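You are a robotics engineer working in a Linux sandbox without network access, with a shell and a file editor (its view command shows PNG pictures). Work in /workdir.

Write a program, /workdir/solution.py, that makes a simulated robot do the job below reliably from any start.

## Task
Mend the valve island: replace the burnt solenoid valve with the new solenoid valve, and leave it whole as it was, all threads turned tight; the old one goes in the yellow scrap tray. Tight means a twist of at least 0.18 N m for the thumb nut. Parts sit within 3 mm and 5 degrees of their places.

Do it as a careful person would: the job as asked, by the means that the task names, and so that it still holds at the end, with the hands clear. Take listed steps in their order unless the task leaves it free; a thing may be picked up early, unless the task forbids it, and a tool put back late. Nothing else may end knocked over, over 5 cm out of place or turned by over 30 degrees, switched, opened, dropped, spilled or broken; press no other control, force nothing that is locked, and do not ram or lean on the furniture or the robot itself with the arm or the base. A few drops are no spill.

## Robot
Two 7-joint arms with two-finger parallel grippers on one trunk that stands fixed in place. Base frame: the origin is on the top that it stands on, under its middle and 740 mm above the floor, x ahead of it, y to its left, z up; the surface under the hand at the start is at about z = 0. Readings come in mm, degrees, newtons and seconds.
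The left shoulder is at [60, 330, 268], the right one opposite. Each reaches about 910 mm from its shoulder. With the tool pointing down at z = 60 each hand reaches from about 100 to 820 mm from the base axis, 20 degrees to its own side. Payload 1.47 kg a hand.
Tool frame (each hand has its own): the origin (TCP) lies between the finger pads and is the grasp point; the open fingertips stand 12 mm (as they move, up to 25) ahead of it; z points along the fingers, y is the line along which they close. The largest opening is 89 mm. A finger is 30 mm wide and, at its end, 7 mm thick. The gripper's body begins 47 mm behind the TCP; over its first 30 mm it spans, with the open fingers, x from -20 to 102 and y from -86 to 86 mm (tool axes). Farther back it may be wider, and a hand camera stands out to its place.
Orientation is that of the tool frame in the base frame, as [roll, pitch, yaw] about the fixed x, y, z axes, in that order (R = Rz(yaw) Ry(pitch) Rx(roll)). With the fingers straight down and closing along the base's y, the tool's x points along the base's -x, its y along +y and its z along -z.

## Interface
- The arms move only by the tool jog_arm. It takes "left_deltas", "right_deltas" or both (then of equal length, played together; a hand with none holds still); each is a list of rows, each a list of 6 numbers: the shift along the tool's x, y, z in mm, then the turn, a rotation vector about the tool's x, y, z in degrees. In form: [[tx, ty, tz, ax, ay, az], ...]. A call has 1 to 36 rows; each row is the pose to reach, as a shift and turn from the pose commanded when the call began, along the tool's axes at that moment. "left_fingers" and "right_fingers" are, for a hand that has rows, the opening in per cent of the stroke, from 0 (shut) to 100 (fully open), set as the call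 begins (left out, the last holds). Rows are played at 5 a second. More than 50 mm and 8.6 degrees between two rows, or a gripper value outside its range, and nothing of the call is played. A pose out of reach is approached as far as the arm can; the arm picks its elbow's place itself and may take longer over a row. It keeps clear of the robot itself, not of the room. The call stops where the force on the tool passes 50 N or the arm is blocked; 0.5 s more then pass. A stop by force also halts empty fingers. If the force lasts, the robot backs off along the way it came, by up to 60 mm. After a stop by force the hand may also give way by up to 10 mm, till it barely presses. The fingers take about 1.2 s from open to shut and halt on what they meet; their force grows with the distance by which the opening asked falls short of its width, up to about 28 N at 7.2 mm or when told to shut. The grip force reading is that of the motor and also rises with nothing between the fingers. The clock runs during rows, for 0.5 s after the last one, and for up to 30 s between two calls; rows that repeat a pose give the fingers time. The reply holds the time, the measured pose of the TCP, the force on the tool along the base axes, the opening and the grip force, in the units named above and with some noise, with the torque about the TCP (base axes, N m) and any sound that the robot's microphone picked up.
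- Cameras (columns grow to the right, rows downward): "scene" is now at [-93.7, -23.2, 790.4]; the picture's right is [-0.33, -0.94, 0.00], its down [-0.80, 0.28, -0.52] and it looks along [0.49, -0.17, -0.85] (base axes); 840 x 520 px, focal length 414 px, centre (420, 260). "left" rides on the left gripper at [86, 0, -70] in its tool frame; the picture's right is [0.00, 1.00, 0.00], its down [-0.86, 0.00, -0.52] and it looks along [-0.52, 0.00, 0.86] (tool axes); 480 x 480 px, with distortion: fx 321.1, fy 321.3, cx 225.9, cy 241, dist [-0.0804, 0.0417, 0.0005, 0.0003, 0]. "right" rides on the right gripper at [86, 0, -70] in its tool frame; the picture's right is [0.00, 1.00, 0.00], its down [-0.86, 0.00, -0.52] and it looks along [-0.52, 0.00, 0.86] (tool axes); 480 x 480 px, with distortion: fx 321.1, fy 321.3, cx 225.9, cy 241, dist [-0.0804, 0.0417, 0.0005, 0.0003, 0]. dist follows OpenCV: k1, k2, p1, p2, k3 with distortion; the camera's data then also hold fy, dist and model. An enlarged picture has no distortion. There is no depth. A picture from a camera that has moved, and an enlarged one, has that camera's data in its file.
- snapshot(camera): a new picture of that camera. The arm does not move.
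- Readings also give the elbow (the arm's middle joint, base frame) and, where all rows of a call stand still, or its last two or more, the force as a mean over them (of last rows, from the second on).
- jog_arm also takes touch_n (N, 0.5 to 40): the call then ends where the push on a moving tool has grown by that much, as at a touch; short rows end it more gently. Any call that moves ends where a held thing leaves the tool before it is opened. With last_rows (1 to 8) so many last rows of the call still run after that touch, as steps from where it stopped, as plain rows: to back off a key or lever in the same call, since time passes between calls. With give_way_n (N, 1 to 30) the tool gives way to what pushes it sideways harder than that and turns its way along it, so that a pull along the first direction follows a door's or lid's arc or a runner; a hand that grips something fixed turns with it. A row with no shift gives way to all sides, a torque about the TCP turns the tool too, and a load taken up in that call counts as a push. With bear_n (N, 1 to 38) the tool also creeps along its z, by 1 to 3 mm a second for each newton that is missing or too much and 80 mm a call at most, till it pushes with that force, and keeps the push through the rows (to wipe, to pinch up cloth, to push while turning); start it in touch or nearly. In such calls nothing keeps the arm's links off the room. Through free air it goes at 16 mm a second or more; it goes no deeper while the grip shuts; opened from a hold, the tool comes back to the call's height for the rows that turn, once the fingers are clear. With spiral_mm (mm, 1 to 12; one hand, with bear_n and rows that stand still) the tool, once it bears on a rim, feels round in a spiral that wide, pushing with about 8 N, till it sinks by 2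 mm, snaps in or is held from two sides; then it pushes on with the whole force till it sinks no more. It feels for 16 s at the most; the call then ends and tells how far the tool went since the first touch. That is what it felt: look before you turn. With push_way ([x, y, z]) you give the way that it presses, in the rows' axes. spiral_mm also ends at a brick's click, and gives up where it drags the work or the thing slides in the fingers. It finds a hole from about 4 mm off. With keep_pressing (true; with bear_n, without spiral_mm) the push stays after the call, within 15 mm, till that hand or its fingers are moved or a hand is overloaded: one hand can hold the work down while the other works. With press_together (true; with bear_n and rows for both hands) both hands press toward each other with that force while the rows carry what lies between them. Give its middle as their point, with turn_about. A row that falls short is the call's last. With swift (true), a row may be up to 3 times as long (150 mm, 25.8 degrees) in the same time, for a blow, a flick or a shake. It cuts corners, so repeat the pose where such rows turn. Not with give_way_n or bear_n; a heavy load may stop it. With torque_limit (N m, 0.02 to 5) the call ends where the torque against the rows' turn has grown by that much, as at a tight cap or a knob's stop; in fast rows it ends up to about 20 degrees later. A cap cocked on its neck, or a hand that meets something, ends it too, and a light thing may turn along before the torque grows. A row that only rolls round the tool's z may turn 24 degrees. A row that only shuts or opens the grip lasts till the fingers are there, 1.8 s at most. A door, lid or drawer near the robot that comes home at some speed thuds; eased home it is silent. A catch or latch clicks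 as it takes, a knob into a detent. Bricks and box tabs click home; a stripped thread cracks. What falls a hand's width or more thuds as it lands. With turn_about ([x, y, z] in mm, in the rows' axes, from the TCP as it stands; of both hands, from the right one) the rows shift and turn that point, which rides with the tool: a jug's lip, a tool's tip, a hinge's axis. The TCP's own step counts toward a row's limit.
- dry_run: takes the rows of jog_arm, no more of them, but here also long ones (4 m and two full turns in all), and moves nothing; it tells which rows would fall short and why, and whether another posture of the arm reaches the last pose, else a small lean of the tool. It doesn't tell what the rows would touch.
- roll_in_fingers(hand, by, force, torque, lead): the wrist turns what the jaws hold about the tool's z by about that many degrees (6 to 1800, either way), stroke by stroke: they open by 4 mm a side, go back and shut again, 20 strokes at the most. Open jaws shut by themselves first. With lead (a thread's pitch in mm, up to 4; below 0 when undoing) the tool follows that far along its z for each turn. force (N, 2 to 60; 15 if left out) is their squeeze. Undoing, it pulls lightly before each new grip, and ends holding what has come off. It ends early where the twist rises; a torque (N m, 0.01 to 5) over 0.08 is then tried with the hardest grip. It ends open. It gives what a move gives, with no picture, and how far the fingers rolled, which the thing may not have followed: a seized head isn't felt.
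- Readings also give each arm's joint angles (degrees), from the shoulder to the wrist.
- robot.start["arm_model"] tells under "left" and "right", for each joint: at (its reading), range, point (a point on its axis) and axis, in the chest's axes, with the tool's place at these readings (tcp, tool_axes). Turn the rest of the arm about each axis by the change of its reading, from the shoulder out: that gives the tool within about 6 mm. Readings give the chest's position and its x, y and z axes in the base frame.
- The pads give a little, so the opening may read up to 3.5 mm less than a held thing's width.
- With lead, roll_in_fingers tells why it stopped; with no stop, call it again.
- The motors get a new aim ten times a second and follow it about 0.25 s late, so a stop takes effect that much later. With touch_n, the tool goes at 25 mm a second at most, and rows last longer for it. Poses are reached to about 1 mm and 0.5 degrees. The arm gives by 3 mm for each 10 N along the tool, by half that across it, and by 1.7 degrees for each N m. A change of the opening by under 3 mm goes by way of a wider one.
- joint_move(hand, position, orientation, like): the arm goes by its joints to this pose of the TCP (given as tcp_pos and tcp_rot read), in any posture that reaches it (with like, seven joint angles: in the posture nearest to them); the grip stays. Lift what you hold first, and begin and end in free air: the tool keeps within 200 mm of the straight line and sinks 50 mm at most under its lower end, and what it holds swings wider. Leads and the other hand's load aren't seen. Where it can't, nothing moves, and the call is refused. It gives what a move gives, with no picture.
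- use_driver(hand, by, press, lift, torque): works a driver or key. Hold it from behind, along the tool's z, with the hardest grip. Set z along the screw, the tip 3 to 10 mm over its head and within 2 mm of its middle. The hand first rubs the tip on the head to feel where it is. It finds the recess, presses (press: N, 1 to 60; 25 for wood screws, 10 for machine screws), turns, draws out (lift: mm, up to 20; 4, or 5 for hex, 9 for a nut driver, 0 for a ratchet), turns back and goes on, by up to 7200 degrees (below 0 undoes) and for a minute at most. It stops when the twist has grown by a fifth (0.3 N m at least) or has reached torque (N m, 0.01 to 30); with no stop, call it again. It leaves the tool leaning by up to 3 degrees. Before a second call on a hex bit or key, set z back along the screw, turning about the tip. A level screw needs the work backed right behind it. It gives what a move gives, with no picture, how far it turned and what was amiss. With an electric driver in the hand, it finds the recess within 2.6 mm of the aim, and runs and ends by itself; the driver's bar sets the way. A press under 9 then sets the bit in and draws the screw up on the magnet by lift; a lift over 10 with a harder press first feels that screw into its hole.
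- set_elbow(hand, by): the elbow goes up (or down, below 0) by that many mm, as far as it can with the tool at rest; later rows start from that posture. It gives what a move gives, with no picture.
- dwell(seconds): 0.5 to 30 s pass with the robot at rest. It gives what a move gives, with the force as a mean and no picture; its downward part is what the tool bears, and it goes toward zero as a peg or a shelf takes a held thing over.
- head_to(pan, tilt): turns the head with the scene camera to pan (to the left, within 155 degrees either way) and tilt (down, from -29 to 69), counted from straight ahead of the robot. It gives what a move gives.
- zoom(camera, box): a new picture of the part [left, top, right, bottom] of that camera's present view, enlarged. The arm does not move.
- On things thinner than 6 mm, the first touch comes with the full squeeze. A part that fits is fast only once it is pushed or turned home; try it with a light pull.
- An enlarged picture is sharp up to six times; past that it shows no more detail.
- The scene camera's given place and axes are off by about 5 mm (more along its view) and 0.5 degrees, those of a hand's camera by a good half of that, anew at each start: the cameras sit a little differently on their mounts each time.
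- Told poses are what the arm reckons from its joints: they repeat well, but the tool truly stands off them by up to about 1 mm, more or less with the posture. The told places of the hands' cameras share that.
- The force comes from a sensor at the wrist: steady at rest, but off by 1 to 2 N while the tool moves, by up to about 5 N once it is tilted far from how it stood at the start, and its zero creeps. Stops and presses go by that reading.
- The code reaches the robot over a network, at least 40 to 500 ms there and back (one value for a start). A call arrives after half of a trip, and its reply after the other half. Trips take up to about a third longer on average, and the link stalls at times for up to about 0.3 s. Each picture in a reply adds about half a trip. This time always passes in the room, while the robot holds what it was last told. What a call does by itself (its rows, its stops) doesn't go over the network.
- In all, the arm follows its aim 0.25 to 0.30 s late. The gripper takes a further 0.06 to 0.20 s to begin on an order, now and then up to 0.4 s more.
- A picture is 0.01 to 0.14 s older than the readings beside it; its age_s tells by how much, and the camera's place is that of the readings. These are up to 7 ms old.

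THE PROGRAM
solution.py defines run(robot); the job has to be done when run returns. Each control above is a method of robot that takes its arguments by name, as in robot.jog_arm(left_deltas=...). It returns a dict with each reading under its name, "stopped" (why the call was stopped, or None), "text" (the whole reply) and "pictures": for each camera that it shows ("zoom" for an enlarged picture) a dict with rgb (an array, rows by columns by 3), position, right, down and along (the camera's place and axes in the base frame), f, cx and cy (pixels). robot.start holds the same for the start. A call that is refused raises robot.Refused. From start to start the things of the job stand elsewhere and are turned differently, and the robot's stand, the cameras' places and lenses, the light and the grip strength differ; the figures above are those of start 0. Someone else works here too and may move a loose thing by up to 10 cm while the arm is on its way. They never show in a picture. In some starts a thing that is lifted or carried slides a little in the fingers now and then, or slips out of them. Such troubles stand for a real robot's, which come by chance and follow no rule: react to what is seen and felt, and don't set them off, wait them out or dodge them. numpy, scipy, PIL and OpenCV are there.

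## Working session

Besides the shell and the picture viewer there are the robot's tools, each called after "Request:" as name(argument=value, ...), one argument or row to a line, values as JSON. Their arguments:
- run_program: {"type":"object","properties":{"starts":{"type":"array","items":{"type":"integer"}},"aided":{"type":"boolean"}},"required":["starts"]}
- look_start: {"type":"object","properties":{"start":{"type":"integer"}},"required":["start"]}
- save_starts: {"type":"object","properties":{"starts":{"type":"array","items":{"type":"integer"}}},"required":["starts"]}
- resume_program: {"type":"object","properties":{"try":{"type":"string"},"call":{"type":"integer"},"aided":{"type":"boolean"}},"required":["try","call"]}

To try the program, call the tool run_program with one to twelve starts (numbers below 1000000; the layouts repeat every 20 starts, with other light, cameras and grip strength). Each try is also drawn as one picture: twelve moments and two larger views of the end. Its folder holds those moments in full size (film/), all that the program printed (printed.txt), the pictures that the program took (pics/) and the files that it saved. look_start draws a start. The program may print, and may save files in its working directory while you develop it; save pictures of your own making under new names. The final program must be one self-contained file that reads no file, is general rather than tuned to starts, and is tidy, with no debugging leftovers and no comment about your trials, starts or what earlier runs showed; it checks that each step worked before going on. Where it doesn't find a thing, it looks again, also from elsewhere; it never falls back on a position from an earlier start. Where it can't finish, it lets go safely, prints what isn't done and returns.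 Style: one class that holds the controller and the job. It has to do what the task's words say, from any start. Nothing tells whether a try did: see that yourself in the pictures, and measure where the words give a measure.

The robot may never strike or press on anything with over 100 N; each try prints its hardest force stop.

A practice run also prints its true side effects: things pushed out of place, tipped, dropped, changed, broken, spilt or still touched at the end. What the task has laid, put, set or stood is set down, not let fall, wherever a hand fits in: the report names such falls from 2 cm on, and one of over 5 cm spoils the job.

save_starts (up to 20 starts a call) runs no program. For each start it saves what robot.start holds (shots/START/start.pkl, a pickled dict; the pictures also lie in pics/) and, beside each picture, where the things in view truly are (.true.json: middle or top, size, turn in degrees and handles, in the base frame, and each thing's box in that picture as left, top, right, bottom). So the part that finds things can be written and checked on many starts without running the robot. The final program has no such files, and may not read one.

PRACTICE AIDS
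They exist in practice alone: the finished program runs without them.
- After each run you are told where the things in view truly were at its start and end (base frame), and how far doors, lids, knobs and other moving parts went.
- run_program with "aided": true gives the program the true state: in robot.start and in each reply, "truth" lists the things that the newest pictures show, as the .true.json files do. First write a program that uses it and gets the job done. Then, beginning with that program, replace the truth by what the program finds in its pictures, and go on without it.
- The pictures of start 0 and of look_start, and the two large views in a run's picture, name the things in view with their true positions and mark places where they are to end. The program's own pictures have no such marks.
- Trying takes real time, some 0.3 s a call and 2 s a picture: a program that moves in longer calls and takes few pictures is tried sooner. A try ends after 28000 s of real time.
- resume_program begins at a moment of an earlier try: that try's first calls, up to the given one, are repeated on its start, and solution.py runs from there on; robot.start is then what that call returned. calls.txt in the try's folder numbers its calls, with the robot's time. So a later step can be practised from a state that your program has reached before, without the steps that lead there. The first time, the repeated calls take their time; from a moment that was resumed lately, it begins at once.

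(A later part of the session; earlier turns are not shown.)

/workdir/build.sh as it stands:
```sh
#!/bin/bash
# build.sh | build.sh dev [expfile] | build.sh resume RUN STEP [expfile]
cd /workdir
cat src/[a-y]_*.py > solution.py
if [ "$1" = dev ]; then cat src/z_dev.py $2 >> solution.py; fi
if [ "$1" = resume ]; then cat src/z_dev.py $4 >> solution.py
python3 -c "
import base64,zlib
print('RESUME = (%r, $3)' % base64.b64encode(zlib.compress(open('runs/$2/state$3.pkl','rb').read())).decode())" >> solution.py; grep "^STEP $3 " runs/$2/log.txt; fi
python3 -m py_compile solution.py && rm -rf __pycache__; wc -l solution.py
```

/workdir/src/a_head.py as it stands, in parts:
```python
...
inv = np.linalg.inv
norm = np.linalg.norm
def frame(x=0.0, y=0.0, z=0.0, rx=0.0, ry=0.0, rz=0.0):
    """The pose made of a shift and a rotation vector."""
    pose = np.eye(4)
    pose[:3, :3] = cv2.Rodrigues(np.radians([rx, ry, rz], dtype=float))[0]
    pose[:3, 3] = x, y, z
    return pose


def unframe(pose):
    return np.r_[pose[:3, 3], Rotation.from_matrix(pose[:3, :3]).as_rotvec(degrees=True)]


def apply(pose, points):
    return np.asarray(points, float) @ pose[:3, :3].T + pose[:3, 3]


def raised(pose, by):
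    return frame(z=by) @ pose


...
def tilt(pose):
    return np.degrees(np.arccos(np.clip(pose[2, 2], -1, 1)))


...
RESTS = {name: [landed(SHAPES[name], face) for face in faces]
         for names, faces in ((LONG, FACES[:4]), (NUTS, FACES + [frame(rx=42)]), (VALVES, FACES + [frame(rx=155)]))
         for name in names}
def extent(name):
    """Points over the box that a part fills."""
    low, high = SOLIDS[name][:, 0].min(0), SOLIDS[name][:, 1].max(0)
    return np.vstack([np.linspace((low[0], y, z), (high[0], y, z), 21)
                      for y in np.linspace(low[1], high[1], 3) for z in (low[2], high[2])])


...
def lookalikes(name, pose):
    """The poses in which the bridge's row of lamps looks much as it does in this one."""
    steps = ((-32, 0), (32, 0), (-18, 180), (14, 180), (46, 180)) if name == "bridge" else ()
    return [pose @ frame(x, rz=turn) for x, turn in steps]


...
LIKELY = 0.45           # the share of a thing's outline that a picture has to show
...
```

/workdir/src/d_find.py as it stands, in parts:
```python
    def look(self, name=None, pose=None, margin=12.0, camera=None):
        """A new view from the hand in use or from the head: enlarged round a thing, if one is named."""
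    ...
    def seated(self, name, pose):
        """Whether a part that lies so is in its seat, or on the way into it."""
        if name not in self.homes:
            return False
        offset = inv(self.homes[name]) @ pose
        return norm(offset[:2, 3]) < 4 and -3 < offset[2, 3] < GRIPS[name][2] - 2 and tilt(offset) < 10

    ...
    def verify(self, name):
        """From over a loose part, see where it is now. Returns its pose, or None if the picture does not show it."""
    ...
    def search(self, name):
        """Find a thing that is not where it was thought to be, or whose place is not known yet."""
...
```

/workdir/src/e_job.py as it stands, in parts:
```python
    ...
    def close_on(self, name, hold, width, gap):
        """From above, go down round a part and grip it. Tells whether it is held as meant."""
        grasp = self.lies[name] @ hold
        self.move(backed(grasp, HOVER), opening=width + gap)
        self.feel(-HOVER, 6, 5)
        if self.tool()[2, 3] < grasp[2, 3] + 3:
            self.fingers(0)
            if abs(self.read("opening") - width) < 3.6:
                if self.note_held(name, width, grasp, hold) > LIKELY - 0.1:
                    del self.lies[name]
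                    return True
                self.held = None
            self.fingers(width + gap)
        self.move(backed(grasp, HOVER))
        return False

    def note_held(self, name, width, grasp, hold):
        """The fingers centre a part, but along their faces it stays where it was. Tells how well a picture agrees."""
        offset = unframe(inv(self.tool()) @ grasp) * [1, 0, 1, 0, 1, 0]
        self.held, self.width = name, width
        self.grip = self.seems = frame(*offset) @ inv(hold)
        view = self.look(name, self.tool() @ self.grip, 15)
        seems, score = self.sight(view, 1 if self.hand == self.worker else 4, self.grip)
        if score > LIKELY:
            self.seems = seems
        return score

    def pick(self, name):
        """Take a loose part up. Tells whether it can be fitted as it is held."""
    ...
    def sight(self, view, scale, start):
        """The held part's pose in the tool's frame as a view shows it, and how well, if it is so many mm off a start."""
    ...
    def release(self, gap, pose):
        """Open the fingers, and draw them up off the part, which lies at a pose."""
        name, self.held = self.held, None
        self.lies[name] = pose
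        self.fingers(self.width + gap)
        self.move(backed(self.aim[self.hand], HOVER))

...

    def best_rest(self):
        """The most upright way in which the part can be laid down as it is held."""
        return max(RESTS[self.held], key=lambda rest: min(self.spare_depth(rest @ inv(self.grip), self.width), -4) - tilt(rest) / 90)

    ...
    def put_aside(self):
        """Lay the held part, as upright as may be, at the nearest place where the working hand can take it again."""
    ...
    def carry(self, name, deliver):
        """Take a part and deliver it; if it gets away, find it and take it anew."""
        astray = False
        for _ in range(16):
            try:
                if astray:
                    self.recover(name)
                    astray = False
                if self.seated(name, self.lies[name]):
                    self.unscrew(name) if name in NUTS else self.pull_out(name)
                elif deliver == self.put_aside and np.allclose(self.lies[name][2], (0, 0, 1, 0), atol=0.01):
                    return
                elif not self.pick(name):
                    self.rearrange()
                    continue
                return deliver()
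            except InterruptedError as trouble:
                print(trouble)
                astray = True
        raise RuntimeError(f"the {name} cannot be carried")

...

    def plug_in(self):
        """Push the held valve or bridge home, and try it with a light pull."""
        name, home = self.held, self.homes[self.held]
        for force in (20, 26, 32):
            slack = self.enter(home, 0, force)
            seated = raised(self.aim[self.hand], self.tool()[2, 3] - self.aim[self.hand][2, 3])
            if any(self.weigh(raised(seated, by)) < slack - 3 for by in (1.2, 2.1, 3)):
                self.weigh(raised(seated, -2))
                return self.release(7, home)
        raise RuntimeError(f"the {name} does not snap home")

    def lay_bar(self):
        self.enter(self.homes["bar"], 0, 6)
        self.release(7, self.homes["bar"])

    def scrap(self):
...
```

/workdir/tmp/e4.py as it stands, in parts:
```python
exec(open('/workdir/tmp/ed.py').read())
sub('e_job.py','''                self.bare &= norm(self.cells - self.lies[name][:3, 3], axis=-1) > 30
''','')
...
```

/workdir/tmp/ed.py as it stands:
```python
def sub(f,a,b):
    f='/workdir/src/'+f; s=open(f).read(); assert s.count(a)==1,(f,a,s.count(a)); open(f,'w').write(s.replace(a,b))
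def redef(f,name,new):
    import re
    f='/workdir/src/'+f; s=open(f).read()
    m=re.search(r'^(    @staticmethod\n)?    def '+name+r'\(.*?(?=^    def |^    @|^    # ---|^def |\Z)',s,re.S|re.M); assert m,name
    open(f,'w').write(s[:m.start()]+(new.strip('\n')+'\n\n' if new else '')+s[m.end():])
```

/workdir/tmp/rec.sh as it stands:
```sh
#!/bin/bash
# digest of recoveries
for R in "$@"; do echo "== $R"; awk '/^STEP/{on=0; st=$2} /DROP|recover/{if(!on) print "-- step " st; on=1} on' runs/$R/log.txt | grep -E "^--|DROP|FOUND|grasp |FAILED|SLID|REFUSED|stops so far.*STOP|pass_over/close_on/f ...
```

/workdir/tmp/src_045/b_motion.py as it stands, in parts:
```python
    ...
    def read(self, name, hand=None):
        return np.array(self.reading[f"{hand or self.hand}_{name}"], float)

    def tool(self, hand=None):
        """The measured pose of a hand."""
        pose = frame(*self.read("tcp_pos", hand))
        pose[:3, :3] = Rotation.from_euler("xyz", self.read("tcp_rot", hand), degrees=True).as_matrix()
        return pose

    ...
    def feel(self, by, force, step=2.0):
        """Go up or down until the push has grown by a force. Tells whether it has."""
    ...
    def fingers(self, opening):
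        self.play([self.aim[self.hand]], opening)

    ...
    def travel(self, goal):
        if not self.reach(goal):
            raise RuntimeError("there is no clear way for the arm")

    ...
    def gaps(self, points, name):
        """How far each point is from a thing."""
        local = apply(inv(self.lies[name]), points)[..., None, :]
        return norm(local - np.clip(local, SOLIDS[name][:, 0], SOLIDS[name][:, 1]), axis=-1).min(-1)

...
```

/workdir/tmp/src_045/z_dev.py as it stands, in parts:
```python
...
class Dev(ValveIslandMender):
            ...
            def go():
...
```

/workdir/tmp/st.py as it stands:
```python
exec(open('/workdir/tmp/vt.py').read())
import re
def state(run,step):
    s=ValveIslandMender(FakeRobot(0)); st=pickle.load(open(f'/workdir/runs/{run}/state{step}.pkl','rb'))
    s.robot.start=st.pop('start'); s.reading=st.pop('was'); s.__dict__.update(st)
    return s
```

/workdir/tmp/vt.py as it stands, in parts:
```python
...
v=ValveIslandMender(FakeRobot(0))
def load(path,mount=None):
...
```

```bash
cd /workdir && cat > tmp/e5.py <<'E'
exec(open('/workdir/tmp/ed.py').read())
redef('e_job.py','recover','''
    def recover(self, name, mishaps):
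        """After so many mishaps in a row: lay the part aside if it is still held and comes free, else let it be.

        Then see how it lies, and the loose parts next to it, which it may have hit.
        """
        if self.held and mishaps < 3 and not self.feel(30, 15, 5):
            self.put_aside()
        else:
            if self.held:
                self.lies[name] = self.lower()
            self.fingers(min(89, max(self.width, self.read("opening")) + 7))
            self.feel(30, 15, 5)
        self.fingers(89)
        self.search(name)
        points = apply(self.lies[name], extent(name))
        for other in [other for other in RESTS if other != name and other in self.lies]:
            if not self.seated(other, self.lies[other]) and self.gaps(points, other).min() < 20:
                self.search(other)
''')
sub('e_job.py','''        astray = False
        for _ in range(16):
            try:
                if astray:
                    self.recover(name)
                    astray = False
''','''        mishaps = 0
        for _ in range(16):
            try:
                if mishaps:
                    self.recover(name, mishaps)
                    mishaps = 0
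''')
sub('e_job.py','''                astray = True
''','''                mishaps += 1
''')
sub('e_job.py','''    def best_rest(self):
''','''    def lower(self):
        """Let the held part down onto whatever is under it, ready to be let go. Returns its pose there."""
        self.held = None
        self.feel(-self.tool()[2, 3], 4, 5)
        return self.tool() @ self.grip

    def best_rest(self):
''')
sub('e_job.py','''            self.held = None
            self.feel(-self.tool()[2, 3], 4, 5)
        self.fingers(min(89.0''','''            self.lower()
        self.fingers(min(89.0''')
E
python3 tmp/e5.py; W=150 tmp/rec.sh 046_start511 | grep -v ident3 | cut -c1-140; grep -n "burnt" runs/046_start511/log.txt | tail -5 | cut -c1-200
```

```text
== 046_start511
-- step 1
 DROP bridge at [19.5 18.5 95.8] z[-0. 0. 1.]
 FOUND bridge [20.9 13.5 67.6] z[-0.01 0.31 0.95]
 grasp bridge right hold[-55. 0. 39.2] z[0. -0. -1.] w20 gap11 fit False
 FOUND bridge [129.9 -99.5 0. ] z[0. 0. 1.]
-- step 4
 FOUND bar [32.8 -111.5 0. ] z[0. 0. 1.]
 FOUND bridge [132.7 -122.7 10. ] z[0.08 -1. 0. ]
-- step 7
 FOUND new valve [-127.7 118.6 10. ] z[-0.98 0.19 0. ]
 grasp new valve right hold[17.1 4.7 24.5] z[-0.97 0.26 0. ] w49 gap22 fit False
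 FOUND new valve [220.5 -209.8 10. ] z[1. 0. 0.]
 grasp new valve right hold[18.8 -0. 25.2] z[-0.87 0. -0.5 ] w56 gap22 fit False
#245 rearrange/put_aside/set_down/reach/swing joint_move REFUSED it found no way there; nothing moved
 regard new valve SLID [3.4 -0. 4.19 -0. -2.65 0. ]
 FOUND new valve [410.7 -268.8 0. ] z[0. 0. 1.]
 grasp new valve right hold[0. 0. 39.5] z[0. 0. -1.] w56 gap22 fit True
-- step 8
 regard bar SLID [-0.67 0. 1.49 0. -1.37 0. ]
 FOUND bar [441.1 -328.3 0. ] z[0. 0. 1.]
 grasp bar right hold[0. 0. 34.5] z[0. -0. -1.] w12 gap22 fit True
 FOUND bar [382. -151.4 0. ] z[0. 0. 1.]
 grasp bar right hold[0. 0. 34.5] z[0. -0. -1.] w12 gap22 fit True
 regard bar SLID [0.88 0. 2.06 -0. 0.29 -0. ]
-- step 11
 DROP bridge at [140.5 -41.6 146.4] z[0.96 -0.26 0.14]
 FOUND bridge [172.2 37.7 28.5] z[-0.39 -0.3 -0.87]
 grasp bridge right hold[0. -0. -3.9] z[0. 0. 1.] w20 gap20 fit False
#479 t1433 rearrange/hand_over/pass_over/close_on/fingers l {'fingers': 0} [-75. 69. 191.] h-104.5 t40.2 F[0.5 -1.1 0.1] Tz0.09 op18.0 
 regard bridge SLID [0.54 0. -1.15 0. -1.79 0. ]
 FOUND bridge [-59.2 -80.2 10. ] z[-0.01 -1. 0. ]
 grasp bridge right hold[-55. 16.6 19. ] z[0. -1. 0.] w18 gap22 fit False
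#515 t1536 rearrange/hand_over/pass_over/close_on/fingers l {'fingers': 0} [-15.1 11.7 156.6] h-104.9 t39.9 F[-1.5 -2.2 -0.2] Tz0.21 op20.0 
#520 rearrange/put_aside/set_down/reach/swing joint_move REFUSED it found no way there; nothing moved
#522 rearrange/put_aside/set_down/reach/swing joint_move REFUSED it found no way there; nothing moved
#524 rearrange/put_aside/set_down/reach/swing joint_move REFUSED it found no way there; nothing moved
 FOUND bridge [129.8 -99.6 -0. ] z[0. 0. 1.]
 grasp bridge right hold[0. 0. 38.5] z[0. -0. -1.] w20 gap22 fit True
 FOUND bridge [129.9 -136.4 28.2] z[-0. -0. -1.]
 grasp bridge right hold[55. -0. 1.5] z[0. 0. 1.] w20 gap22 fit False
 FOUND bridge [166.1 -159. 10. ] z[-0.18 0.98 0. ]
 grasp bridge right hold[55. -16.6 19. ] z[0. 1. -0.] w18 gap22 fit False
#595 t1792 rearrange/hand_over/pass_over/close_on/fingers l {'fingers': 0} [-91.5 92.5 156.6] h45.0 t40.2 F[0.4 -1.2 0.5] Tz-0.07 op20.0 
 FOUND bridge [129.7 -99.8 0. ] z[0. 0. 1.]
 grasp bridge right hold[0. 0. 38.5] z[0. -0. -1.] w20 gap22 fit True
 FOUND bridge [130.6 -109.2 10. ] z[-0.03 -1. 0. ]
 grasp bridge right hold[55. 16.6 19. ] z[0. -1. 0.] w18 gap22 fit False
#651 t1979 rearrange/hand_over/pass_over/close_on/fingers l {'fingers': 0} [3.5 147.6 154.8] h35.6 t48.6 F[0.3 -1.8 0.2] Tz0.22 op20.0 
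 FOUND bridge [130.6 -100.4 -0. ] z[0. 0. 1.]
 grasp bridge right hold[0. 0. 38.5] z[0. -0. -1.] w20 gap22 fit True
265:     pose burnt valve 0.89 d[ 1.  -0.2  0.2  0.  -0.4 -0. ] at [32.  11.7 94.7] x[ 1.    0.   -0.01] z[0.01 0.   1.  ] err[0.6 0.2 0.3] truetilt0
266:     regard burnt valve still
272:     pose burnt valve 0.83 d[ 1.  -0.2  0.2  0.  -0.6  0. ] at [300.3  21.4  43.9] x[ 1.    0.   -0.01] z[0.01 0.   1.  ] err[ 0.2 -0.4 -0.5] truetilt0
273:     pose burnt valve 0.82 d[ 1.2 -0.2  0.3  0.  -0.6 -0. ] at [300.5  21.4  44. ] x[ 1.    0.   -0.01] z[0.01 0.   1.  ] err[ 0.3 -0.4 -0.4] truetilt0
274:     regard burnt valve still
```

```bash
cd /workdir && grep -vE "flat|look (right|left|scene)|cpu|examine|ident|  pose " runs/046_start511/log.txt | sed -E 's/  +/ /g; s/ Tz[-0-9.]*//' | grep -B5 -E "recover/(fingers|feel).*" | grep -vE "recover/|^--" | cut -c1-200 | sed -n 6,60p
```

```text
#145 t478 pull_out/grip_seated/close_on/fingers r {'fingers': 0} [ 0.2 -0.5 92.3] h179.9 t0.1 F[-0.4 -0.8 1.3] op12.0 
#147 t481 pull_out/feel r {'touch_n': 35} [ 0.1 -0.2 124.8] h179.9 t0.1 F[-0.1 0.3 -1.5] op12.0 held[ 1. 0. -0.] tilt0 
#148 t483 pull_out/move r [ -0.1 -0.3 129. ] h179.9 t0.1 F[-0.1 0.2 -1.8] op12.0 held[-0. -0. -0.] tilt0 
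 regard bar still
#150 t485 put_aside/set_down/reach/swing r [ 63.6 -23.6 122.4] h179.9 t0.2 F[-0.6 0.6 0.5] op0.0 held[ 30. -89. 87.] tilt2 
#194 t624 pick/close_on/feel r {'touch_n': 6} [-189.7 100.9 39.5] h-106.1 t0.2 F[0.4 0.1 0.4] op77.2 
#195 t626 pick/close_on/fingers r {'fingers': 0} [-190. 101. 39.9] h-106.1 t0.2 F[0.2 0.2 0.4] op56.0 
#197 t629 pick/move r [-189.7 101. 64.9] h-106.1 t0.2 F[-0.1 0.5 -0.8] op56.0 held[-1. -0. -0.] tilt0 
#198 t630 plug_in/enter/travel/reach/move r [-189.6 100.3 94.8] h-106.1 t0.1 F[ 0.1 0.3 -1. ] op56.0 held[-1. 0. -1.] tilt0 
#199 t633 plug_in/enter/travel/reach/swing r [ 32.2 12.1 135.7] h179.5 t0.4 F[0.3 0.1 0. ] op0.0 held[184. 109. 112.] tilt90 stopped (right hand): the held thing left the tool; the commanded pose is n
#287 t873 pick/close_on/fingers r {'fingers': 0} [ -29. -114.3 29.5] h2.5 t14.9 F[ 0.8 -0.6 -0.2] op15.9 
#289 t875 pick/move r [ -28.5 -114. 54.9] h2.5 t14.8 F[ 0.6 -0.7 -1.9] op15.9 held[-2. 0. 9.] tilt8 
#290 t877 rearrange/put_aside/set_down/reach/move r [ -29.1 -114.6 70. ] h2.5 t14.8 F[ 0.4 -0.6 -1.4] op15.9 held[-4. 0. 14.] tilt12 
#291 t880 rearrange/put_aside/set_down/reach/swing r [ 289. -209.5 70.2] h0.3 t14.8 F[ 0.2 -0.6 -1.2] op15.9 held[-5. -1. 14.] tilt12 
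#292 t882 rearrange/put_aside/set_down/reach/move r [ 288.7 -209. 70. ] h0.3 t14.9 F[ 0.5 -0.6 -1. ] op15.9 held[-4. -0. 14.] tilt12 
#320 t948 pick/close_on/feel r {'touch_n': 6} [ 441.6 -328.9 34.8] h-0.2 t0.2 F[ 0.6 -0.5 0.4] op34.0 
#321 t950 pick/close_on/fingers r {'fingers': 0} [ 441.8 -328.9 35. ] h-0.1 t0.2 F[-0.6 -0.2 4.5] op12.0 
#323 t952 pick/move r [ 441.7 -328.6 59.6] h-0.2 t0.2 F[ 0.7 -0.7 -1.6] op12.0 held[-1. 0. -0.] tilt0 
#324 t954 lay_bar/enter/travel/reach/move r [ 441.7 -328.4 95.3] h-0.2 t0.2 F[ 0.7 -0.4 -1.7] op12.0 held[-1. 0. 0.] tilt0 
#325 t956 lay_bar/enter/travel/reach/swing r [ 82. 11.3 131.3] h-0.1 t0.5 F[ 1.6 -0.3 -0.5] op0.0 held[299. 162. 99.] tilt0 stopped (right hand): the held thing left the tool; the commanded pose is no
#450 t1335 rearrange/hand_over/reach/move r [ 189.1 -137.4 199.9] h4.1 t0.1 F[ 0.4 -0.9 -0.3] op18.0 held[-0. 0. 0.] tilt90 
#451 t1337 rearrange/hand_over/reach/swing r [166.2 -0.4 182.2] h77.8 t20.5 F[-0.2 -1.1 -0.4] op18.0 held[-0. 0. 0.] tilt82 
 DROP bridge at [140.5 -41.6 146.4] x[0.2 0.92 0.33] z[ 0.96 -0.26 0.14]
#452 t1339 rearrange/hand_over/reach/swing r {'fingers': 25.56} [166.2 -0.6 182.6] h78.2 t20.6 F[ 0.1 -1. 0.6] op23.2 held[ 32. -26. 148.] tilt155 
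#453 t1341 rearrange/hand_over/reach/swing r {'fingers': 0} [166.2 -0.6 182.5] h78.2 t20.5 F[ 0.1 -1.1 0.5] op0.0 held[ 33. -26. 148.] tilt155 
 verify bridge right d[ 0.1 -0.1 0. 0. 0. 0.2] at [129.8 -99.7 -0. ] x[1. 0. 0.] z[0. 0. 1.] err[-0.4 -0.4 0.1]
#545 t1633 pick/close_on/move r {'fingers': 47.33} [ 129.6 -100.1 93.5] h-0.0 t0.1 F[-0.5 -1.3 0.8] op42.4 
#546 t1636 pick/close_on/feel r {'touch_n': 6} [129.3 -99.7 38.6] h-0.0 t0.1 F[-0.8 -1.3 0.5] op42.4 
#547 t1638 pick/close_on/fingers r {'fingers': 0} [129.4 -99.6 38.7] h-0.0 t0.1 F[-0.3 -1.4 1.1] op20.0 
#549 t1640 pick/move r [ 129.3 -100. 63.9] h-0.0 t0.1 F[-0.5 -1.1 0.6] op12.4 held[ 0. 26. 22.] tilt145 
#564 t1697 pick/close_on/move r {'fingers': 47.33} [ 184.5 -136.7 82.1] h-0.1 t0.1 F[-0.5 -0.5 0.5] op42.0 
#565 t1700 pick/close_on/feel r {'touch_n': 6} [ 185. -137. 26.6] h-0.1 t0.1 F[-0.4 -0.8 0.5] op42.0 
#566 t1702 pick/close_on/fingers r {'fingers': 0} [ 185. -137. 26.6] h-0.1 t0.1 F[-0.6 -0.6 1. ] op20.0 
#568 t1705 pick/move r [ 185. -137.3 52.2] h-0.1 t0.2 F[-0.7 -1.3 0. ] op20.0 held[-0. -0. 1.] tilt180 
#569 t1708 rearrange/hand_over/reach/move r [ 184.8 -136.7 200.3] h-0.1 t0.1 F[-0.4 -0.8 0.3] op0.0 held[ 33. 8. 178.] tilt90 stopped in row 5 (right hand): the held thing left the tool; the commanded
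 verify bridge right d[ 0.3 -0.1 0. 0. 0. 0.1] at [130. -99.9 0. ] x[1. 0. 0.] z[0. 0. 1.] err[0.5 0.2 0.1]
#619 t1882 pick/close_on/move r {'fingers': 47.33} [129.5 -99.9 93.8] h0.1 t0.2 F[-1. -0.6 0.5] op41.6 
#620 t1886 pick/close_on/feel r {'touch_n': 6} [ 130.2 -100.1 38.3] h0.1 t0.2 F[-0.8 -0.9 0.6] op41.6 
#621 t1887 pick/close_on/fingers r {'fingers': 0} [ 130.2 -100.1 38.5] h-0.0 t0.2 F[-0.8 -0.6 0.8] op20.0 
#623 t1890 pick/move r [ 130. -100. 63.7] h-0.0 t0.1 F[-0.8 -0.7 0.4] op0.0 held[ 1. 23. 29.] tilt90 
```

```bash
cd /workdir && cat > tmp/x_shift.py <<'E'


DevBase = Dev
class Dev(DevBase):
    """practice only: a bridge that is not where it was seen, and mishaps in a row"""
    shifts, upsets = [80, -33], 3
    def close_on(s, name, *a):
        if name == "bridge" and s.shifts:
            s.lies[name] = s.lies[name] @ frame(s.shifts.pop(0)); s.log.write("     DROP (shifted belief)\n")
        return super().close_on(name, *a)
    def regard(s):
        if s.held == "bridge" and not s.shifts and s.upsets and s.tool()[2, 3] < 100:
            s.upsets -= 1; raise InterruptedError("practice mishap")
        return super().regard()
E
./build.sh resume 046_start510 11 tmp/x_shift.py
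```

```text
STEP 11 after call 316
1662 solution.py
```

Request:
resume_program(
  try="046_start510",
  call=316,
  aided=true,
)

```text
start 510: the program ran to its end; ended at 1185 s after 84 calls; force stops 0; side effects: none; picture: runs/047_start510/film.png
truly, at the start (base frame, mm): clamp bar middle [274.0, -108.0, 69.0], turned -45.0 degrees; solenoid valve middle [238.0, -54.0, 50.0], turned -45.0 degrees; solenoid valve middle [260.0, -76.0, 50.0], turned -45.0 degrees; solenoid valve middle [283.0, -99.0, 50.0], turned -45.0 degrees; new solenoid valve middle [143.0, -84.0, 25.0], turned -6.0 degrees; solenoid valve middle [328.0, -144.0, 50.0], turned -45.0 degrees; thumb nut middle [195.0, -28.0, 72.0], turned -45.0 degrees; thumb nut middle [354.0, -187.0, 72.0], turned -45.0 degrees; contact bridge middle [295.0, -87.0, 78.0], turned -45.0 degrees; burnt solenoid valve middle [305.0, -122.0, 50.0], turned -45.0 degrees; yellow scrap tray top [502.0, -304.0, 4.0], turned -45.0 degrees; leaflet middle [469.0, 59.0, 133.0], turned -39.0 degrees; scrap tray middle [502.0, -304.0, 15.0], turned -45.0 degrees
truly, at the end (base frame, mm): clamp bar middle [274.0, -107.0, 69.0], turned -45.0 degrees; solenoid valve middle [238.0, -54.0, 50.0], turned -45.0 degrees; solenoid valve middle [260.0, -76.0, 50.0], turned -45.0 degrees; solenoid valve middle [283.0, -99.0, 50.0], turned -45.0 degrees; new solenoid valve middle [306.0, -122.0, 50.0], turned -45.0 degrees; solenoid valve middle [328.0, -144.0, 50.0], turned -45.0 degrees; thumb nut middle [195.0, -28.0, 72.0], turned -77.0 degrees; thumb nut middle [354.0, -187.0, 72.0], turned -87.0 degrees; contact bridge middle [323.0, -115.0, 78.0], turned -45.0 degrees; burnt solenoid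 valve middle [502.0, -305.0, 29.0], turned 135.0 degrees; yellow scrap tray top [502.0, -304.0, 4.0], turned -45.0 degrees; leaflet middle [469.0, 59.0, 133.0], turned -39.0 degrees; valve holder middle [99.0, 99.0, 8.0], turned -45.0 degrees; scrap tray middle [502.0, -304.0, 15.0], turned -45.0 degrees
```

```bash
cd /workdir && grep -vE "flat|look (right|left|scene)|cpu|examine|ident1" runs/047_start510/log.txt | sed -E 's/  +/ /g; s/ Tz[-0-9.]*//; s/ x\[[^]]*\] z\[[^]]*\]//' | cut -c1-175 | awk '!/^ pose/ || ++n<9'
```

```text
STEP 11 after call 316
#317 t918 pick/approach/reach/swing r [111.5 -90.2 93.1] h0.2 t0.1 F[ 0.2 -0.1 -0.2] op32.4 
 grasp bridge right hold[ 0. 0. 38.5] z[ 0. -0. -1.] y[ 0. -1. 0.] w20 gap22 fit True
 verify bridge right d[ 0.1 -0.1 0. 0. 0. -0.1] at [111.1 -90.1 0. ] err[ 0.7 -0.7 0.1]
 DROP (shifted belief)
#319 t923 pick/close_on/move r {'fingers': 47.33} [191.6 -90.5 93.5] h0.2 t0.2 F[0.1 0.1 0. ] op42.5 
#320 t926 pick/close_on/feel r {'touch_n': 6} [191.1 -90. 38.2] h0.2 t0.2 F[ 0.2 0.1 -0.1] op42.5 
#321 t928 pick/close_on/fingers r {'fingers': 0} [191.2 -89.9 38.2] h-0.2 t0.2 F[ 0. -0.1 1.4] op20.2 
 pose bridge 0.17 d[ 0.3 -0.1 0.2 0. -1.1 -0. ] at [191.4 -90. 0.2] err[80. 0. 0.3] truetilt0
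#323 t930 pick/close_on/fingers r {'fingers': 47.33} [191.1 -90.1 38.1] h-0.1 t0.1 F[ 0.3 0. -0.2] op42.1 
#324 t932 pick/close_on/move r [190.9 -91. 93.8] h-0.2 t0.2 F[0.3 0. 0. ] op42.1 
#325 t934 pick/search/viewpoints/reach/swing r [ 165.3 -120.7 226.9] h49.9 t10.1 F[ 0.6 -0.4 -0.2] op42.1 
 ident3 bridge 0.96 d[-0.6 0. 0. 0. 0. -0.2] at [110.8 -89.9 -0. ] err[-0.3 0.1 0.1] truetilt0
 FOUND bridge [110.8 -89.9 -0. ]
#334 t996 pick/approach/reach/swing r [110.4 -89.9 93.1] h-0.1 t0.3 F[ 0.4 -0.1 0. ] op42.1 
 grasp bridge right hold[ 0. 0. 38.5] z[ 0. -0. -1.] y[ 0. -1. 0.] w20 gap22 fit True
 verify bridge right d[ 0.1 -0.4 0. 0. 0. 0.2] at [110.9 -90.3 -0. ] err[-0.2 -0.3 0.1]
 DROP (shifted belief)
#336 t1000 pick/close_on/move r {'fingers': 47.33} [ 78.3 -90.5 93.2] h-0.2 t0.2 F[ 0.4 -0.1 -0.2] op42.1 
#337 t1003 pick/close_on/feel r {'touch_n': 6} [ 78.1 -90.2 38.4] h-0.3 t0.2 F[ 0.4 -0.1 -0.1] op42.1 
#338 t1006 pick/close_on/fingers r {'fingers': 0} [ 78. -90.1 38.5] h-0.3 t0.3 F[ 0.5 -0.1 0.2] op20.2 
 pose bridge 0.76 d[ 0.7 -0.2 -0.4 -0. -0.1 0. ] at [ 78.6 -90.4 -0.4] err[-32.5 -0.3 -0.3] truetilt0
#340 t1008 pick/move r [ 77.9 -90.8 63. ] h-0.3 t0.3 F[ 0.4 -0.1 -0.8] op20.2 held[33. -0. -1.] tilt0 
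#341 t1010 plug_in/enter/travel/reach/move r [ 77.9 -90.4 114.9] h-0.3 t0.3 F[ 0.3 0. -1. ] op20.2 held[33. 0. 0.] tilt0 
#342 t1011 plug_in/enter/travel/reach/swing r [ 0.2 29.3 134.8] h0.2 t0.2 F[ 0.6 -0.1 -0.9] op20.2 held[32. 0. 0.] tilt0 
 pose bridge 0.76 d[ 0.1 -0.2 0. -0. -0.1 0. ] at [ 0.9 29.2 96. ] err[-31.5 -0.1 0.1] truetilt0
 pose bridge 0.60 d[ 2.4 -0.3 -1.3 0. -3.5 0. ] at [ 3.2 29.1 94.7] err[-30. -0.2 -1.3] truetilt0
 regard bridge still
#344 t1014 plug_in/enter/move r [ 0.1 29.3 134.5] h0.2 t0.2 F[ 0.3 -0.1 -1.1] op20.2 held[32. 0. -0.] tilt0 
#345 t1016 plug_in/enter/feel r {'touch_n': 5} [ 0.3 29.2 115.3] h0.2 t0.2 F[ 0.3 -0.1 -0.8] op20.2 held[32. 0. -0.] tilt0 
#346 t1018 plug_in/enter/feel r {'touch_n': 4} [ 0.1 29.5 112. ] h0.3 t0.5 F[ 0.1 -0.4 0.2] op20.2 held[32. 0. 0.] tilt0 STOP4 force 
#347 t1020 plug_in/enter/feel r {'touch_n': 20} [ 0.2 29.8 108.5] h0.0 t0.6 F[ 1.1 -0.4 0.7] op20.2 held[32. -1. 1.] tilt4 STOP8 force 
#348 t1023 plug_in/enter/feel r {'touch_n': 20} [ -0.5 28.9 134. ] h0.1 t0.3 F[ 0.4 -0.1 -0.9] op20.2 held[33. -0. 1.] tilt3 
 pose bridge 0.76 d[-0.8 -0.2 0.5 -0. 3. -0. ] at [-0.7 28.7 95.6] err[-31.6 0.1 1.7] truetilt3
 pose bridge 0.76 d[-0.8 -0.2 0.5 0. 3.1 -0. ] at [-0.8 28.7 95.6] err[-31.6 0.1 1.7] truetilt3
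 regard bridge SLID [ 1.28 0. -0.49 -0. -3.01 0. ]
#350 t1025 plug_in/enter/move r [ -1.1 28.9 133.5] h0.0 t2.8 F[ 0.4 -0.1 -0.9] op20.2 held[32. -0. 1.] tilt0 
#351 t1027 plug_in/enter/feel r {'touch_n': 5} [ -1.7 28.8 114.6] h0.0 t2.8 F[ 0.3 -0.3 -0.7] op20.2 held[32. 0. 1.] tilt0 
#352 t1029 plug_in/enter/feel r {'touch_n': 4} [ -2.1 29.3 111.7] h0.0 t2.7 F[ 0. -0.4 0.3] op20.2 held[32. -1. 2.] tilt0 STOP4 force 
#353 t1046 plug_in/enter r {'bear_n': 8, 'spiral_mm': 3} [ -1.6 28.4 108.4] h2.8 t2.1 F[ 1.2 -0.5 7.5] op20.2 held[32. 0. 3.] tilt3 the right tool went since the first touch: 
#354 t1049 plug_in/enter/feel r {'touch_n': 20} [ -1.4 28.1 107.7] h1.9 t2.3 F[ 0.8 -0.1 0.2] op20.2 held[33. -0. 3.] tilt4 STOP6 force 
#355 t1051 plug_in/enter/feel r {'touch_n': 20} [ -1.6 27.6 134. ] h2.0 t3.0 F[ 0.3 -0.1 -0.8] op20.2 held[32. 0. 3.] tilt3 
 pose bridge 0.78 d[-0.9 -0.2 0.6 0. 3. -0. ] at [-0.4 27.3 96.3] err[-31.3 -1.2 1.4] truetilt3
 pose bridge 0.57 d[ 1.2 -0.3 -1.4 0. -0.7 0. ] at [ 1.6 27.3 94.3] err[-30.2 -1.2 -0.6] truetilt3
 regard bridge SLID [ 1.21 0. -0.63 0. -3.04 -0. ]
#357 t1053 plug_in/enter/move r [ -2.6 28.1 133.1] h-1.1 t6.7 F[ 0.5 -0.2 -1. ] op20.2 held[32. -1. 4.] tilt1 
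#358 t1055 plug_in/enter/feel r {'touch_n': 5} [ -2.1 27.7 114.2] h-1.1 t6.6 F[ 0.6 -0.2 -0.9] op20.2 held[32. -0. 3.] tilt1 
#359 t1057 plug_in/enter/feel r {'touch_n': 4} [ -2.1 27.8 111.4] h-1.1 t6.5 F[ 0.8 -0.4 0. ] op20.2 held[32. -0. 3.] tilt1 STOP3 force 
#360 t1067 plug_in/enter r {'bear_n': 8, 'spiral_mm': 4} [ 2.6 28.2 101. ] h0.7 t6.8 F[ 0.6 -0.6 0.1] op20.2 held[32. -0. 4.] tilt0 the right tool went since the first touch: 
#361 t1069 plug_in/enter/feel r {'touch_n': 20} [ 2.5 29.8 101.1] h0.6 t6.8 F[ 0.3 -6.9 16.1] op20.2 held[32. 0. 4.] tilt0 
#362 t1072 plug_in/weigh r [ 2.7 28.3 102.5] h0.6 t6.8 F[ 0.6 -0.4 -1.1] op20.2 held[32. -1. 4.] tilt0 
#363 t1074 plug_in/weigh r [ 2.5 28.5 103.1] h0.6 t6.8 F[ 0.5 -0.4 -1.1] op20.2 held[32. 0. 4.] tilt0 
#364 t1075 plug_in/weigh r [ 2.7 28.5 103.7] h0.6 t6.8 F[ 0.5 -0.5 -1.1] op20.2 held[32. 0. 3.] tilt0 
#365 t1077 plug_in/enter/travel/reach/move r [ 2.3 27.9 134.9] h0.6 t6.8 F[ 0.6 -0.2 -1.1] op20.2 held[32. -0. 4.] tilt0 
#366 t1078 plug_in/enter/travel/reach/swing r [ -2.3 29.1 135. ] h0.1 t6.1 F[ 0.6 -0.4 -1. ] op20.2 held[32. -0. 3.] tilt1 
#367 t1080 plug_in/enter/travel/reach/move r [ -2.4 29. 133.4] h0.1 t6.1 F[ 0.6 -0.4 -1.1] op20.2 held[32. -0. 4.] tilt1 
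 regard bridge still
#369 t1082 plug_in/enter/move r [ -2.4 29. 133.4] h0.1 t6.1 F[ 0.3 -0.4 -0.9] op20.2 held[32. -0. 4.] tilt1 
#370 t1084 plug_in/enter/feel r {'touch_n': 5} [ -2.6 28.8 114. ] h0.1 t6.1 F[ 0.4 -0.4 -1. ] op20.2 held[32. -0. 3.] tilt1 
#371 t1086 plug_in/enter/feel r {'touch_n': 4} [ -2.6 29.4 110.1] h0.2 t5.7 F[ 0.3 -0.6 -0.4] op20.2 held[32. 0. 4.] tilt1 STOP5 force 
#372 t1089 plug_in/enter/feel r {'touch_n': 26} [ -1.8 30. 107.1] h0.0 t5.6 F[ 0.1 -0.7 1. ] op20.2 held[32. 0. 5.] tilt4 STOP9 force 
#373 t1091 plug_in/enter/feel r {'touch_n': 20} [ -2.6 28.8 133.1] h0.0 t5.8 F[ 0.4 -0.2 -0.9] op20.2 held[32. 0. 4.] tilt3 
 regard bridge SLID [ 1.26 0. -0.48 -0. -3.21 -0. ]
#375 t1094 plug_in/enter/move r [ -3.3 29. 132.2] h0.0 t9.0 F[ 0.6 -0.3 -1. ] op20.2 held[32. -0. 5.] tilt0 
#376 t1096 plug_in/enter/feel r {'touch_n': 5} [ -2.8 29. 113.1] h0.0 t9.0 F[ 0.4 -0.4 -1. ] op20.2 held[32. 0. 5.] tilt0 
#377 t1097 plug_in/enter/feel r {'touch_n': 4} [ -3.1 29.1 109.8] h0.0 t8.9 F[ 0.1 -0.7 0.1] op20.2 held[32. -0. 5.] tilt0 STOP4 force 
#378 t1115 plug_in/enter r {'bear_n': 8, 'spiral_mm': 3} [ -2.4 27.8 106.8] h1.1 t8.3 F[0.6 0.5 6.3] op20.2 held[32. 0. 6.] tilt3 the right tool went since the first touch: [-
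#379 t1117 plug_in/enter/feel r {'touch_n': 26} [ -2.8 27.1 106.2] h0.4 t9.0 F[ 0.4 -0.2 -0.3] op20.2 held[32. 0. 7.] tilt4 STOP8 force 
#380 t1120 plug_in/enter/feel r {'touch_n': 20} [ -3. 24.6 132.4] h0.4 t8.9 F[ 0.6 -0.4 -1.2] op20.2 held[31. -0. 6.] tilt4 
 regard bridge SLID [ 1.43 0. -0.66 -0. -3.63 -0. ]
#382 t1122 plug_in/enter/move r [ -5.4 26.7 131.1] h-0.8 t13.8 F[ 0.7 -0.4 -1.1] op20.2 held[31. 0. 7.] tilt1 
#383 t1124 plug_in/enter/feel r {'touch_n': 5} [ -5.2 26.9 112.1] h-0.8 t13.7 F[ 0.7 -0.4 -0.9] op20.2 held[31. 0. 7.] tilt1 
#384 t1126 plug_in/enter/feel r {'touch_n': 4} [ -4.9 26.6 110.3] h-0.8 t13.6 F[ 0.7 -1. 0.1] op20.2 held[31. 0. 7.] tilt1 STOP3 force 
#385 t1144 plug_in/enter r {'bear_n': 8, 'spiral_mm': 4} [ -4.9 32.1 105.9] h1.3 t10.7 F[-1.5 -1.1 5.3] op20.2 held[32. 0. 8.] tilt4 the right tool went since the first touch:
#386 t1146 plug_in/enter/feel r {'touch_n': 26} [ -3.9 32.3 105.6] h1.2 t11.1 F[ 0.9 -0.8 0.7] op20.2 held[32. 0. 8.] tilt4 STOP7 force 
#387 t1148 plug_in/enter/feel r {'touch_n': 20} [ -4.3 31.4 131.5] h1.2 t11.1 F[ 0.8 -0.3 -1.3] op20.2 held[31. -0. 8.] tilt4 
 regard bridge SLID [ 0.9 0. -0.27 0. -2.07 0. ]
#389 t1151 plug_in/enter/move r [ -5.2 28.5 130.9] h-0.2 t15.3 F[ 0.9 -0.7 -1.6] op20.2 held[31. 0. 8.] tilt0 
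#390 t1153 plug_in/enter/feel r {'touch_n': 5} [ -4.9 28.2 111.5] h-0.2 t15.2 F[ 0.8 -0.4 -1.3] op20.2 held[31. -1. 8.] tilt0 
#391 t1154 plug_in/enter/feel r {'touch_n': 4} [ -5. 29. 109.3] h-0.2 t15.2 F[ 0.7 -0.3 -0.4] op20.2 held[31. 0. 8.] tilt0 STOP3 force 
#392 t1170 plug_in/enter r {'bear_n': 8, 'spiral_mm': 5} [ 1. 28.7 102.4] h0.7 t16.1 F[ 0.6 0.4 -0.7] op20.2 held[31. -0. 10.] tilt3 the right tool went since the first touch:
#393 t1172 plug_in/enter/feel r {'touch_n': 26} [ 1. 29.4 101.4] h0.6 t16.3 F[ 1.2 -0.5 0.3] op20.9 held[30. -0. 9.] tilt2 STOP7 force 
#394 t1174 plug_in/weigh r [ 1.2 28.9 101.6] h0.5 t16.2 F[-0.3 1.7 -2.9] op20.5 held[31. 0. 10.] tilt2 
#395 t1176 plug_in/weigh r [ 1.1 28.6 101.7] h0.5 t16.0 F[ 2. 3.5 -6.6] op20.9 held[31. -0. 10.] tilt2 
#396 t1178 plug_in/weigh r [ 0.8 29. 101.4] h0.6 t16.0 F[ 1.3 -1.1 3.5] op20.9 held[31. -0. 10.] tilt2 
#397 t1180 plug_in/release/fingers r {'fingers': 30.67} [ 0.8 28.9 101.3] h0.6 t16.0 F[ 1. -0.6 -0.4] op27.7 
#398 t1181 plug_in/release/move r [ 0.5 28.5 153.9] h0.7 t16.1 F[ 1. -0.3 -0.7] op27.7 
#399 t1183 let_go/fingers r {'fingers': 40.33} [ 0.4 28.7 153.9] h0.7 t16.1 F[ 0.9 -0.4 -0.5] op35.6 
#400 t1184 let_go r [ 1.3 28.5 220.2] h0.7 t16.0 F[ 0.8 -0.4 -0.7] op35.6 
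```

```bash
cd /workdir && cat > tmp/e6.py <<'E'
exec(open('/workdir/tmp/ed.py').read())
sub('e_job.py','''if self.note_held(name, width, grasp, hold) > LIKELY - 0.1:''','''if self.note_held(name, width, grasp, hold):''')
redef('e_job.py','note_held','''
    def note_held(self, name, width, grasp, hold):
        """The fingers centre a part, but along their faces it stays where it was. Tells whether a picture agrees."""
        offset = unframe(inv(self.tool()) @ grasp) * [1, 0, 1, 0, 1, 0]
        self.held, self.width = name, width
        self.grip = self.seems = frame(*offset) @ inv(hold)
        view, scale = self.look(name, self.tool() @ self.grip, 15), 1 if self.hand == self.worker else 4
        seems, score = self.sight(view, scale, self.grip)
        if score > LIKELY:
            self.seems = seems
        return score + 0.1 > max([LIKELY] + [self.sight(view, scale, pose)[1] for pose in lookalikes(name, self.grip)])
''')
sub('e_job.py','''    def plug_in(self):
''','''    def leave_seated(self):
        """Let go of the part in its seat, and look whether it lies there."""
        name = self.held
        self.release(7, self.homes[name])
        pose = self.verify(name)
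        if pose is not None and not self.seated(name, pose):
            self.lies[name] = pose
            raise InterruptedError(f"The {name} is not in its seat.")

    def plug_in(self):
''')
sub('e_job.py','''                return self.release(7, home)
''','''                return self.leave_seated()
''')
sub('e_job.py','''        self.release(7, self.homes["bar"])
''','''        self.leave_seated()
''')
E
python3 tmp/e6.py
cat > tmp/t45.py <<'E'
import os; os.environ['OMP_NUM_THREADS']=os.environ['OPENBLAS_NUM_THREADS']='1'
exec(open('/workdir/tmp/st.py').read())
import re
C=[]
for f in sorted(glob.glob('/workdir/runs/0[34]*/log.txt')):
    L=open(f).read().split('\n')
    for i,l in enumerate(L[:-1]):
        if 'note_held/look' in l and 'pose bridge' in L[i+1]: C.append((f.split('/')[-2],int(l.split()[0][1:]),'pass_over' in l,re.search(r'err\[(.*?)\]|$',L[i+1])[1]))
def one(c):
    w,p=load(f'/workdir/runs/{c[0]}/v{c[1]:03d}.pkl'); v.held='bridge'; sc=4 if c[2] else 1
    a=v.sight(w,sc,p['grip'])[1]; b=max(v.sight(w,sc,g)[1] for g in lookalikes('bridge',p['grip']))
    return round(a-b,2),round(a,2),round(tilt(p['tool']@p['grip'])),c
from multiprocessing import Pool
R=sorted(Pool(2).map(one,C,1),key=lambda r:r[0]); print(len(R))
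for r in R[:12]: print(*r)
E
timeout 570 python3 tmp/t45.py
```

```text
174
-0.35 0.19 0 ('046_start508', 433, False, '87.2  0.8  0.3')
-0.18 0.76 0 ('047_start510', 339, False, '-32.5  -0.3  -0.3')
-0.17 0.75 0 ('034_start152', 306, False, '-31.7   0.9  -0.2')
-0.17 0.72 4 ('034_start152', 419, False, '-33.3  -0.3   1.6')
-0.14 0.49 90 ('045_start500', 56, False, ' 0.4 -0.3  0.5')
-0.07 0.17 0 ('047_start510', 322, False, '80.   0.   0.3')
-0.05 0.69 40 ('045_start500', 66, True, '0.  6.4 5.4')
-0.05 0.85 40 ('046_start511', 596, True, '2.  4.3 5.3')
-0.03 0.7 90 ('033_start123', 629, False, '-0.5 -0.8  0.9')
-0.03 0.85 40 ('046_start510', 64, True, ' 3.5  2.8 -3.4')
-0.02 0.76 40 ('033_start122', 344, True, ' 0.9 -4.1  0. ')
-0.02 0.88 40 ('046_start502', 64, True, '-0.2  1.4 -0.1')
```

```bash
cd /workdir && cat > tmp/e7.py <<'E'
exec(open('/workdir/tmp/ed.py').read())
sub('e_job.py','''        return score + 0.1 > max([LIKELY] + [self.sight(view, scale, pose)[1] for pose in lookalikes(name, self.grip)])
''','''        rivals = lookalikes(name, self.grip) if tilt(self.tool() @ self.grip) < 20 else []
        return score + 0.1 > max([LIKELY] + [self.sight(view, scale, rival)[1] for rival in rivals])
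''')
E
python3 tmp/e7.py
cat > tmp/x_shift.py <<'E'


DevBase = Dev
class Dev(DevBase):
    """practice only: a bridge that is not where it was seen, and mishaps in a row"""
    shifts, upsets, astray = [-33], 3, 1
    def close_on(s, name, *a):
        if name == "bridge" and s.shifts:
            s.lies[name] = s.lies[name] @ frame(s.shifts.pop(0)); s.log.write("     DROP (shifted belief)\n")
        return super().close_on(name, *a)
    def regard(s):
        if s.held == "bridge" and not s.shifts and s.upsets:
            s.upsets -= 1; raise InterruptedError("practice mishap")
        return super().regard()
    def plug_in(s):
        if s.astray and not s.upsets:
            s.astray = 0; s.travel(raised(s.homes["bridge"] @ frame(-40), 32) @ inv(s.grip)); s.feel(-36, 4, 3)
            return s.leave_seated()
        return super().plug_in()
E
./build.sh resume 046_start510 11 tmp/x_shift.py
```

```text
STEP 11 after call 316
1677 solution.py
```

Request:
resume_program(
  try="046_start510",
  call=316,
  aided=true,
)

```text
start 510: the program ran to its end; ended at 1201 s after 90 calls; force stops 0; side effects: none; picture: runs/048_start510/film.png
truly, at the start (base frame, mm): clamp bar middle [274.0, -108.0, 69.0], turned -45.0 degrees; solenoid valve middle [238.0, -54.0, 50.0], turned -45.0 degrees; solenoid valve middle [260.0, -76.0, 50.0], turned -45.0 degrees; solenoid valve middle [283.0, -99.0, 50.0], turned -45.0 degrees; new solenoid valve middle [143.0, -84.0, 25.0], turned -6.0 degrees; solenoid valve middle [328.0, -144.0, 50.0], turned -45.0 degrees; thumb nut middle [195.0, -28.0, 72.0], turned -45.0 degrees; thumb nut middle [354.0, -187.0, 72.0], turned -45.0 degrees; contact bridge middle [295.0, -87.0, 78.0], turned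 -45.0 degrees; burnt solenoid valve middle [305.0, -122.0, 50.0], turned -45.0 degrees; yellow scrap tray top [502.0, -304.0, 4.0], turned -45.0 degrees; leaflet middle [469.0, 59.0, 133.0], turned -39.0 degrees; scrap tray middle [502.0, -304.0, 15.0], turned -45.0 degrees
truly, at the end (base frame, mm): clamp bar middle [274.0, -107.0, 69.0], turned -45.0 degrees; solenoid valve middle [238.0, -54.0, 50.0], turned -45.0 degrees; solenoid valve middle [260.0, -76.0, 50.0], turned -45.0 degrees; solenoid valve middle [283.0, -99.0, 50.0], turned -45.0 degrees; new solenoid valve middle [306.0, -122.0, 50.0], turned -45.0 degrees; solenoid valve middle [328.0, -144.0, 50.0], turned -45.0 degrees; thumb nut middle [195.0, -28.0, 72.0], turned -77.0 degrees; thumb nut middle [354.0, -187.0, 72.0], turned -87.0 degrees; contact bridge middle [295.0, -87.0, 79.0], turned -45.0 degrees; burnt solenoid valve middle [502.0, -305.0, 29.0], turned 135.0 degrees; yellow scrap tray top [502.0, -304.0, 4.0], turned -45.0 degrees; leaflet middle [469.0, 59.0, 133.0], turned -39.0 degrees; valve holder middle [99.0, 99.0, 8.0], turned -45.0 degrees; scrap tray middle [502.0, -304.0, 15.0], turned -45.0 degrees
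practice mishap
practice mishap
practice mishap
The bridge is not in its seat.
```

```bash
cd /workdir && grep -E "lower|leave_seated|verify" runs/048_start510/log.txt | sed -E 's/  +/ /g' | cut -c1-170; python3 - <<'E'
import glob,pickle,numpy as np,re
n=0
for d in sorted(glob.glob('/workdir/runs/0*')):
    V=sorted(glob.glob(d+'/v*.pkl'))
    if len(V)<30: continue
    P=[]
    for f in V[:6]+V[-12:]+V[len(V)//2-4:len(V)//2+4]:
        try: t=pickle.load(open(f,'rb')).get('truth') or []
        except Exception: continue
        P+=[x['centre'][:2] for x in t if x['name']=='scrap tray' and 'centre' in x]
    if P:
        n+=1; s=np.ptp(np.array(P),axis=0)
        if np.linalg.norm(s)>8: print(d,s)
print(n)
E
grep -h "flat tray" runs/0[34]*/log.txt | awk '{print $3}' | sort -n | awk '{a[NR]=$1} END{print NR, a[1],a[2],a[3],a[int(NR/10)],a[int(NR/2)]}'
```

```text
#318 pick/verify/muted/look right [0, 0, 470, 470]
 verify bridge right d[ 0.1 0. 0. 0. 0. -0.1] at [111.1 -90. 0. ] x[ 1. -0. 0.] z[0. 0. 1.] err[ 0.7 -0.6 0.1]
#335 pick/verify/muted/look right [0, 0, 470, 470]
 verify bridge right d[0.3 0. 0. 0. 0. 0.2] at [111. -89.8 -0. ] x[1. 0. 0.] z[0. 0. 1.] err[ 0.6 -0.5 0.1]
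#348 t1004 recover/lower/feel r {'touch_n': 4} [120.2 -99.6 38.5] h0.2 t0.1 F[ 0.6 0.1 -0.3] Tz0.01 op20.2 STOP10 force 
#362 pick/verify/muted/look right [0, 0, 472, 472]
 verify bridge right d[ 0.2 -0.4 0. 0. 0. 0.2] at [ 120.3 -100.1 -0. ] x[1. 0. 0.] z[0. 0. 1.] err[ 0. -0.9 0.1]
#371 t1083 plug_in/leave_seated/release/fingers r {'fingers': 30.67} [-40. 29.4 102.6] h0.0 t0.0 F[ 0.1 -0.3 -0.2] Tz0.01 op27.4 
#372 t1085 plug_in/leave_seated/release/move r [-40. 29.1 157.5] h0.0 t0.0 F[ 0.3 0. -0.3] Tz0.0 op27.4 
#373 plug_in/leave_seated/verify/muted/look right [0, 0, 439, 439]
 verify bridge right d[-8.3 0.3 0. 0. 0. -0.1] at [-8.3 29.3 64. ] x[ 1. -0. 0.] z[0. 0. 1.] err[32.2 -0.5 0.1]
#387 pick/verify/muted/look right [0, 0, 469, 469]
 verify bridge right d[-0.2 -0.1 -0. 0. 0. -0.2] at [-40.4 29.1 63.7] x[ 1. -0. -0.] z[0. 0.02 1. ] err[ 0.1 -0.5 -0.2]
#402 t1194 plug_in/leave_seated/release/fingers r {'fingers': 30.67} [ -0.4 29.2 102.4] h-179.9 t0.4 F[ 0.1 -0.2 -0.2] Tz0.01 op27.4 
#403 t1196 plug_in/leave_seated/release/move r [ -0.2 29.3 155.4] h-179.9 t0.4 F[ 0.1 -0.1 -0.2] Tz0.0 op27.4 
#404 plug_in/leave_seated/verify/muted/look right [0, 0, 473, 473]
 verify bridge right d[ 0.2 -0. 0. 0. 0. 0. ] at [ 0.2 29. 64. ] x[1. 0. 0.] z[0. 0. 1.] err[ 0.4 -0.2 -0.9]
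/workdir/runs/026_start0 [10. 11.]
101
99 0.05 0.07 0.08 0.16 0.38
```

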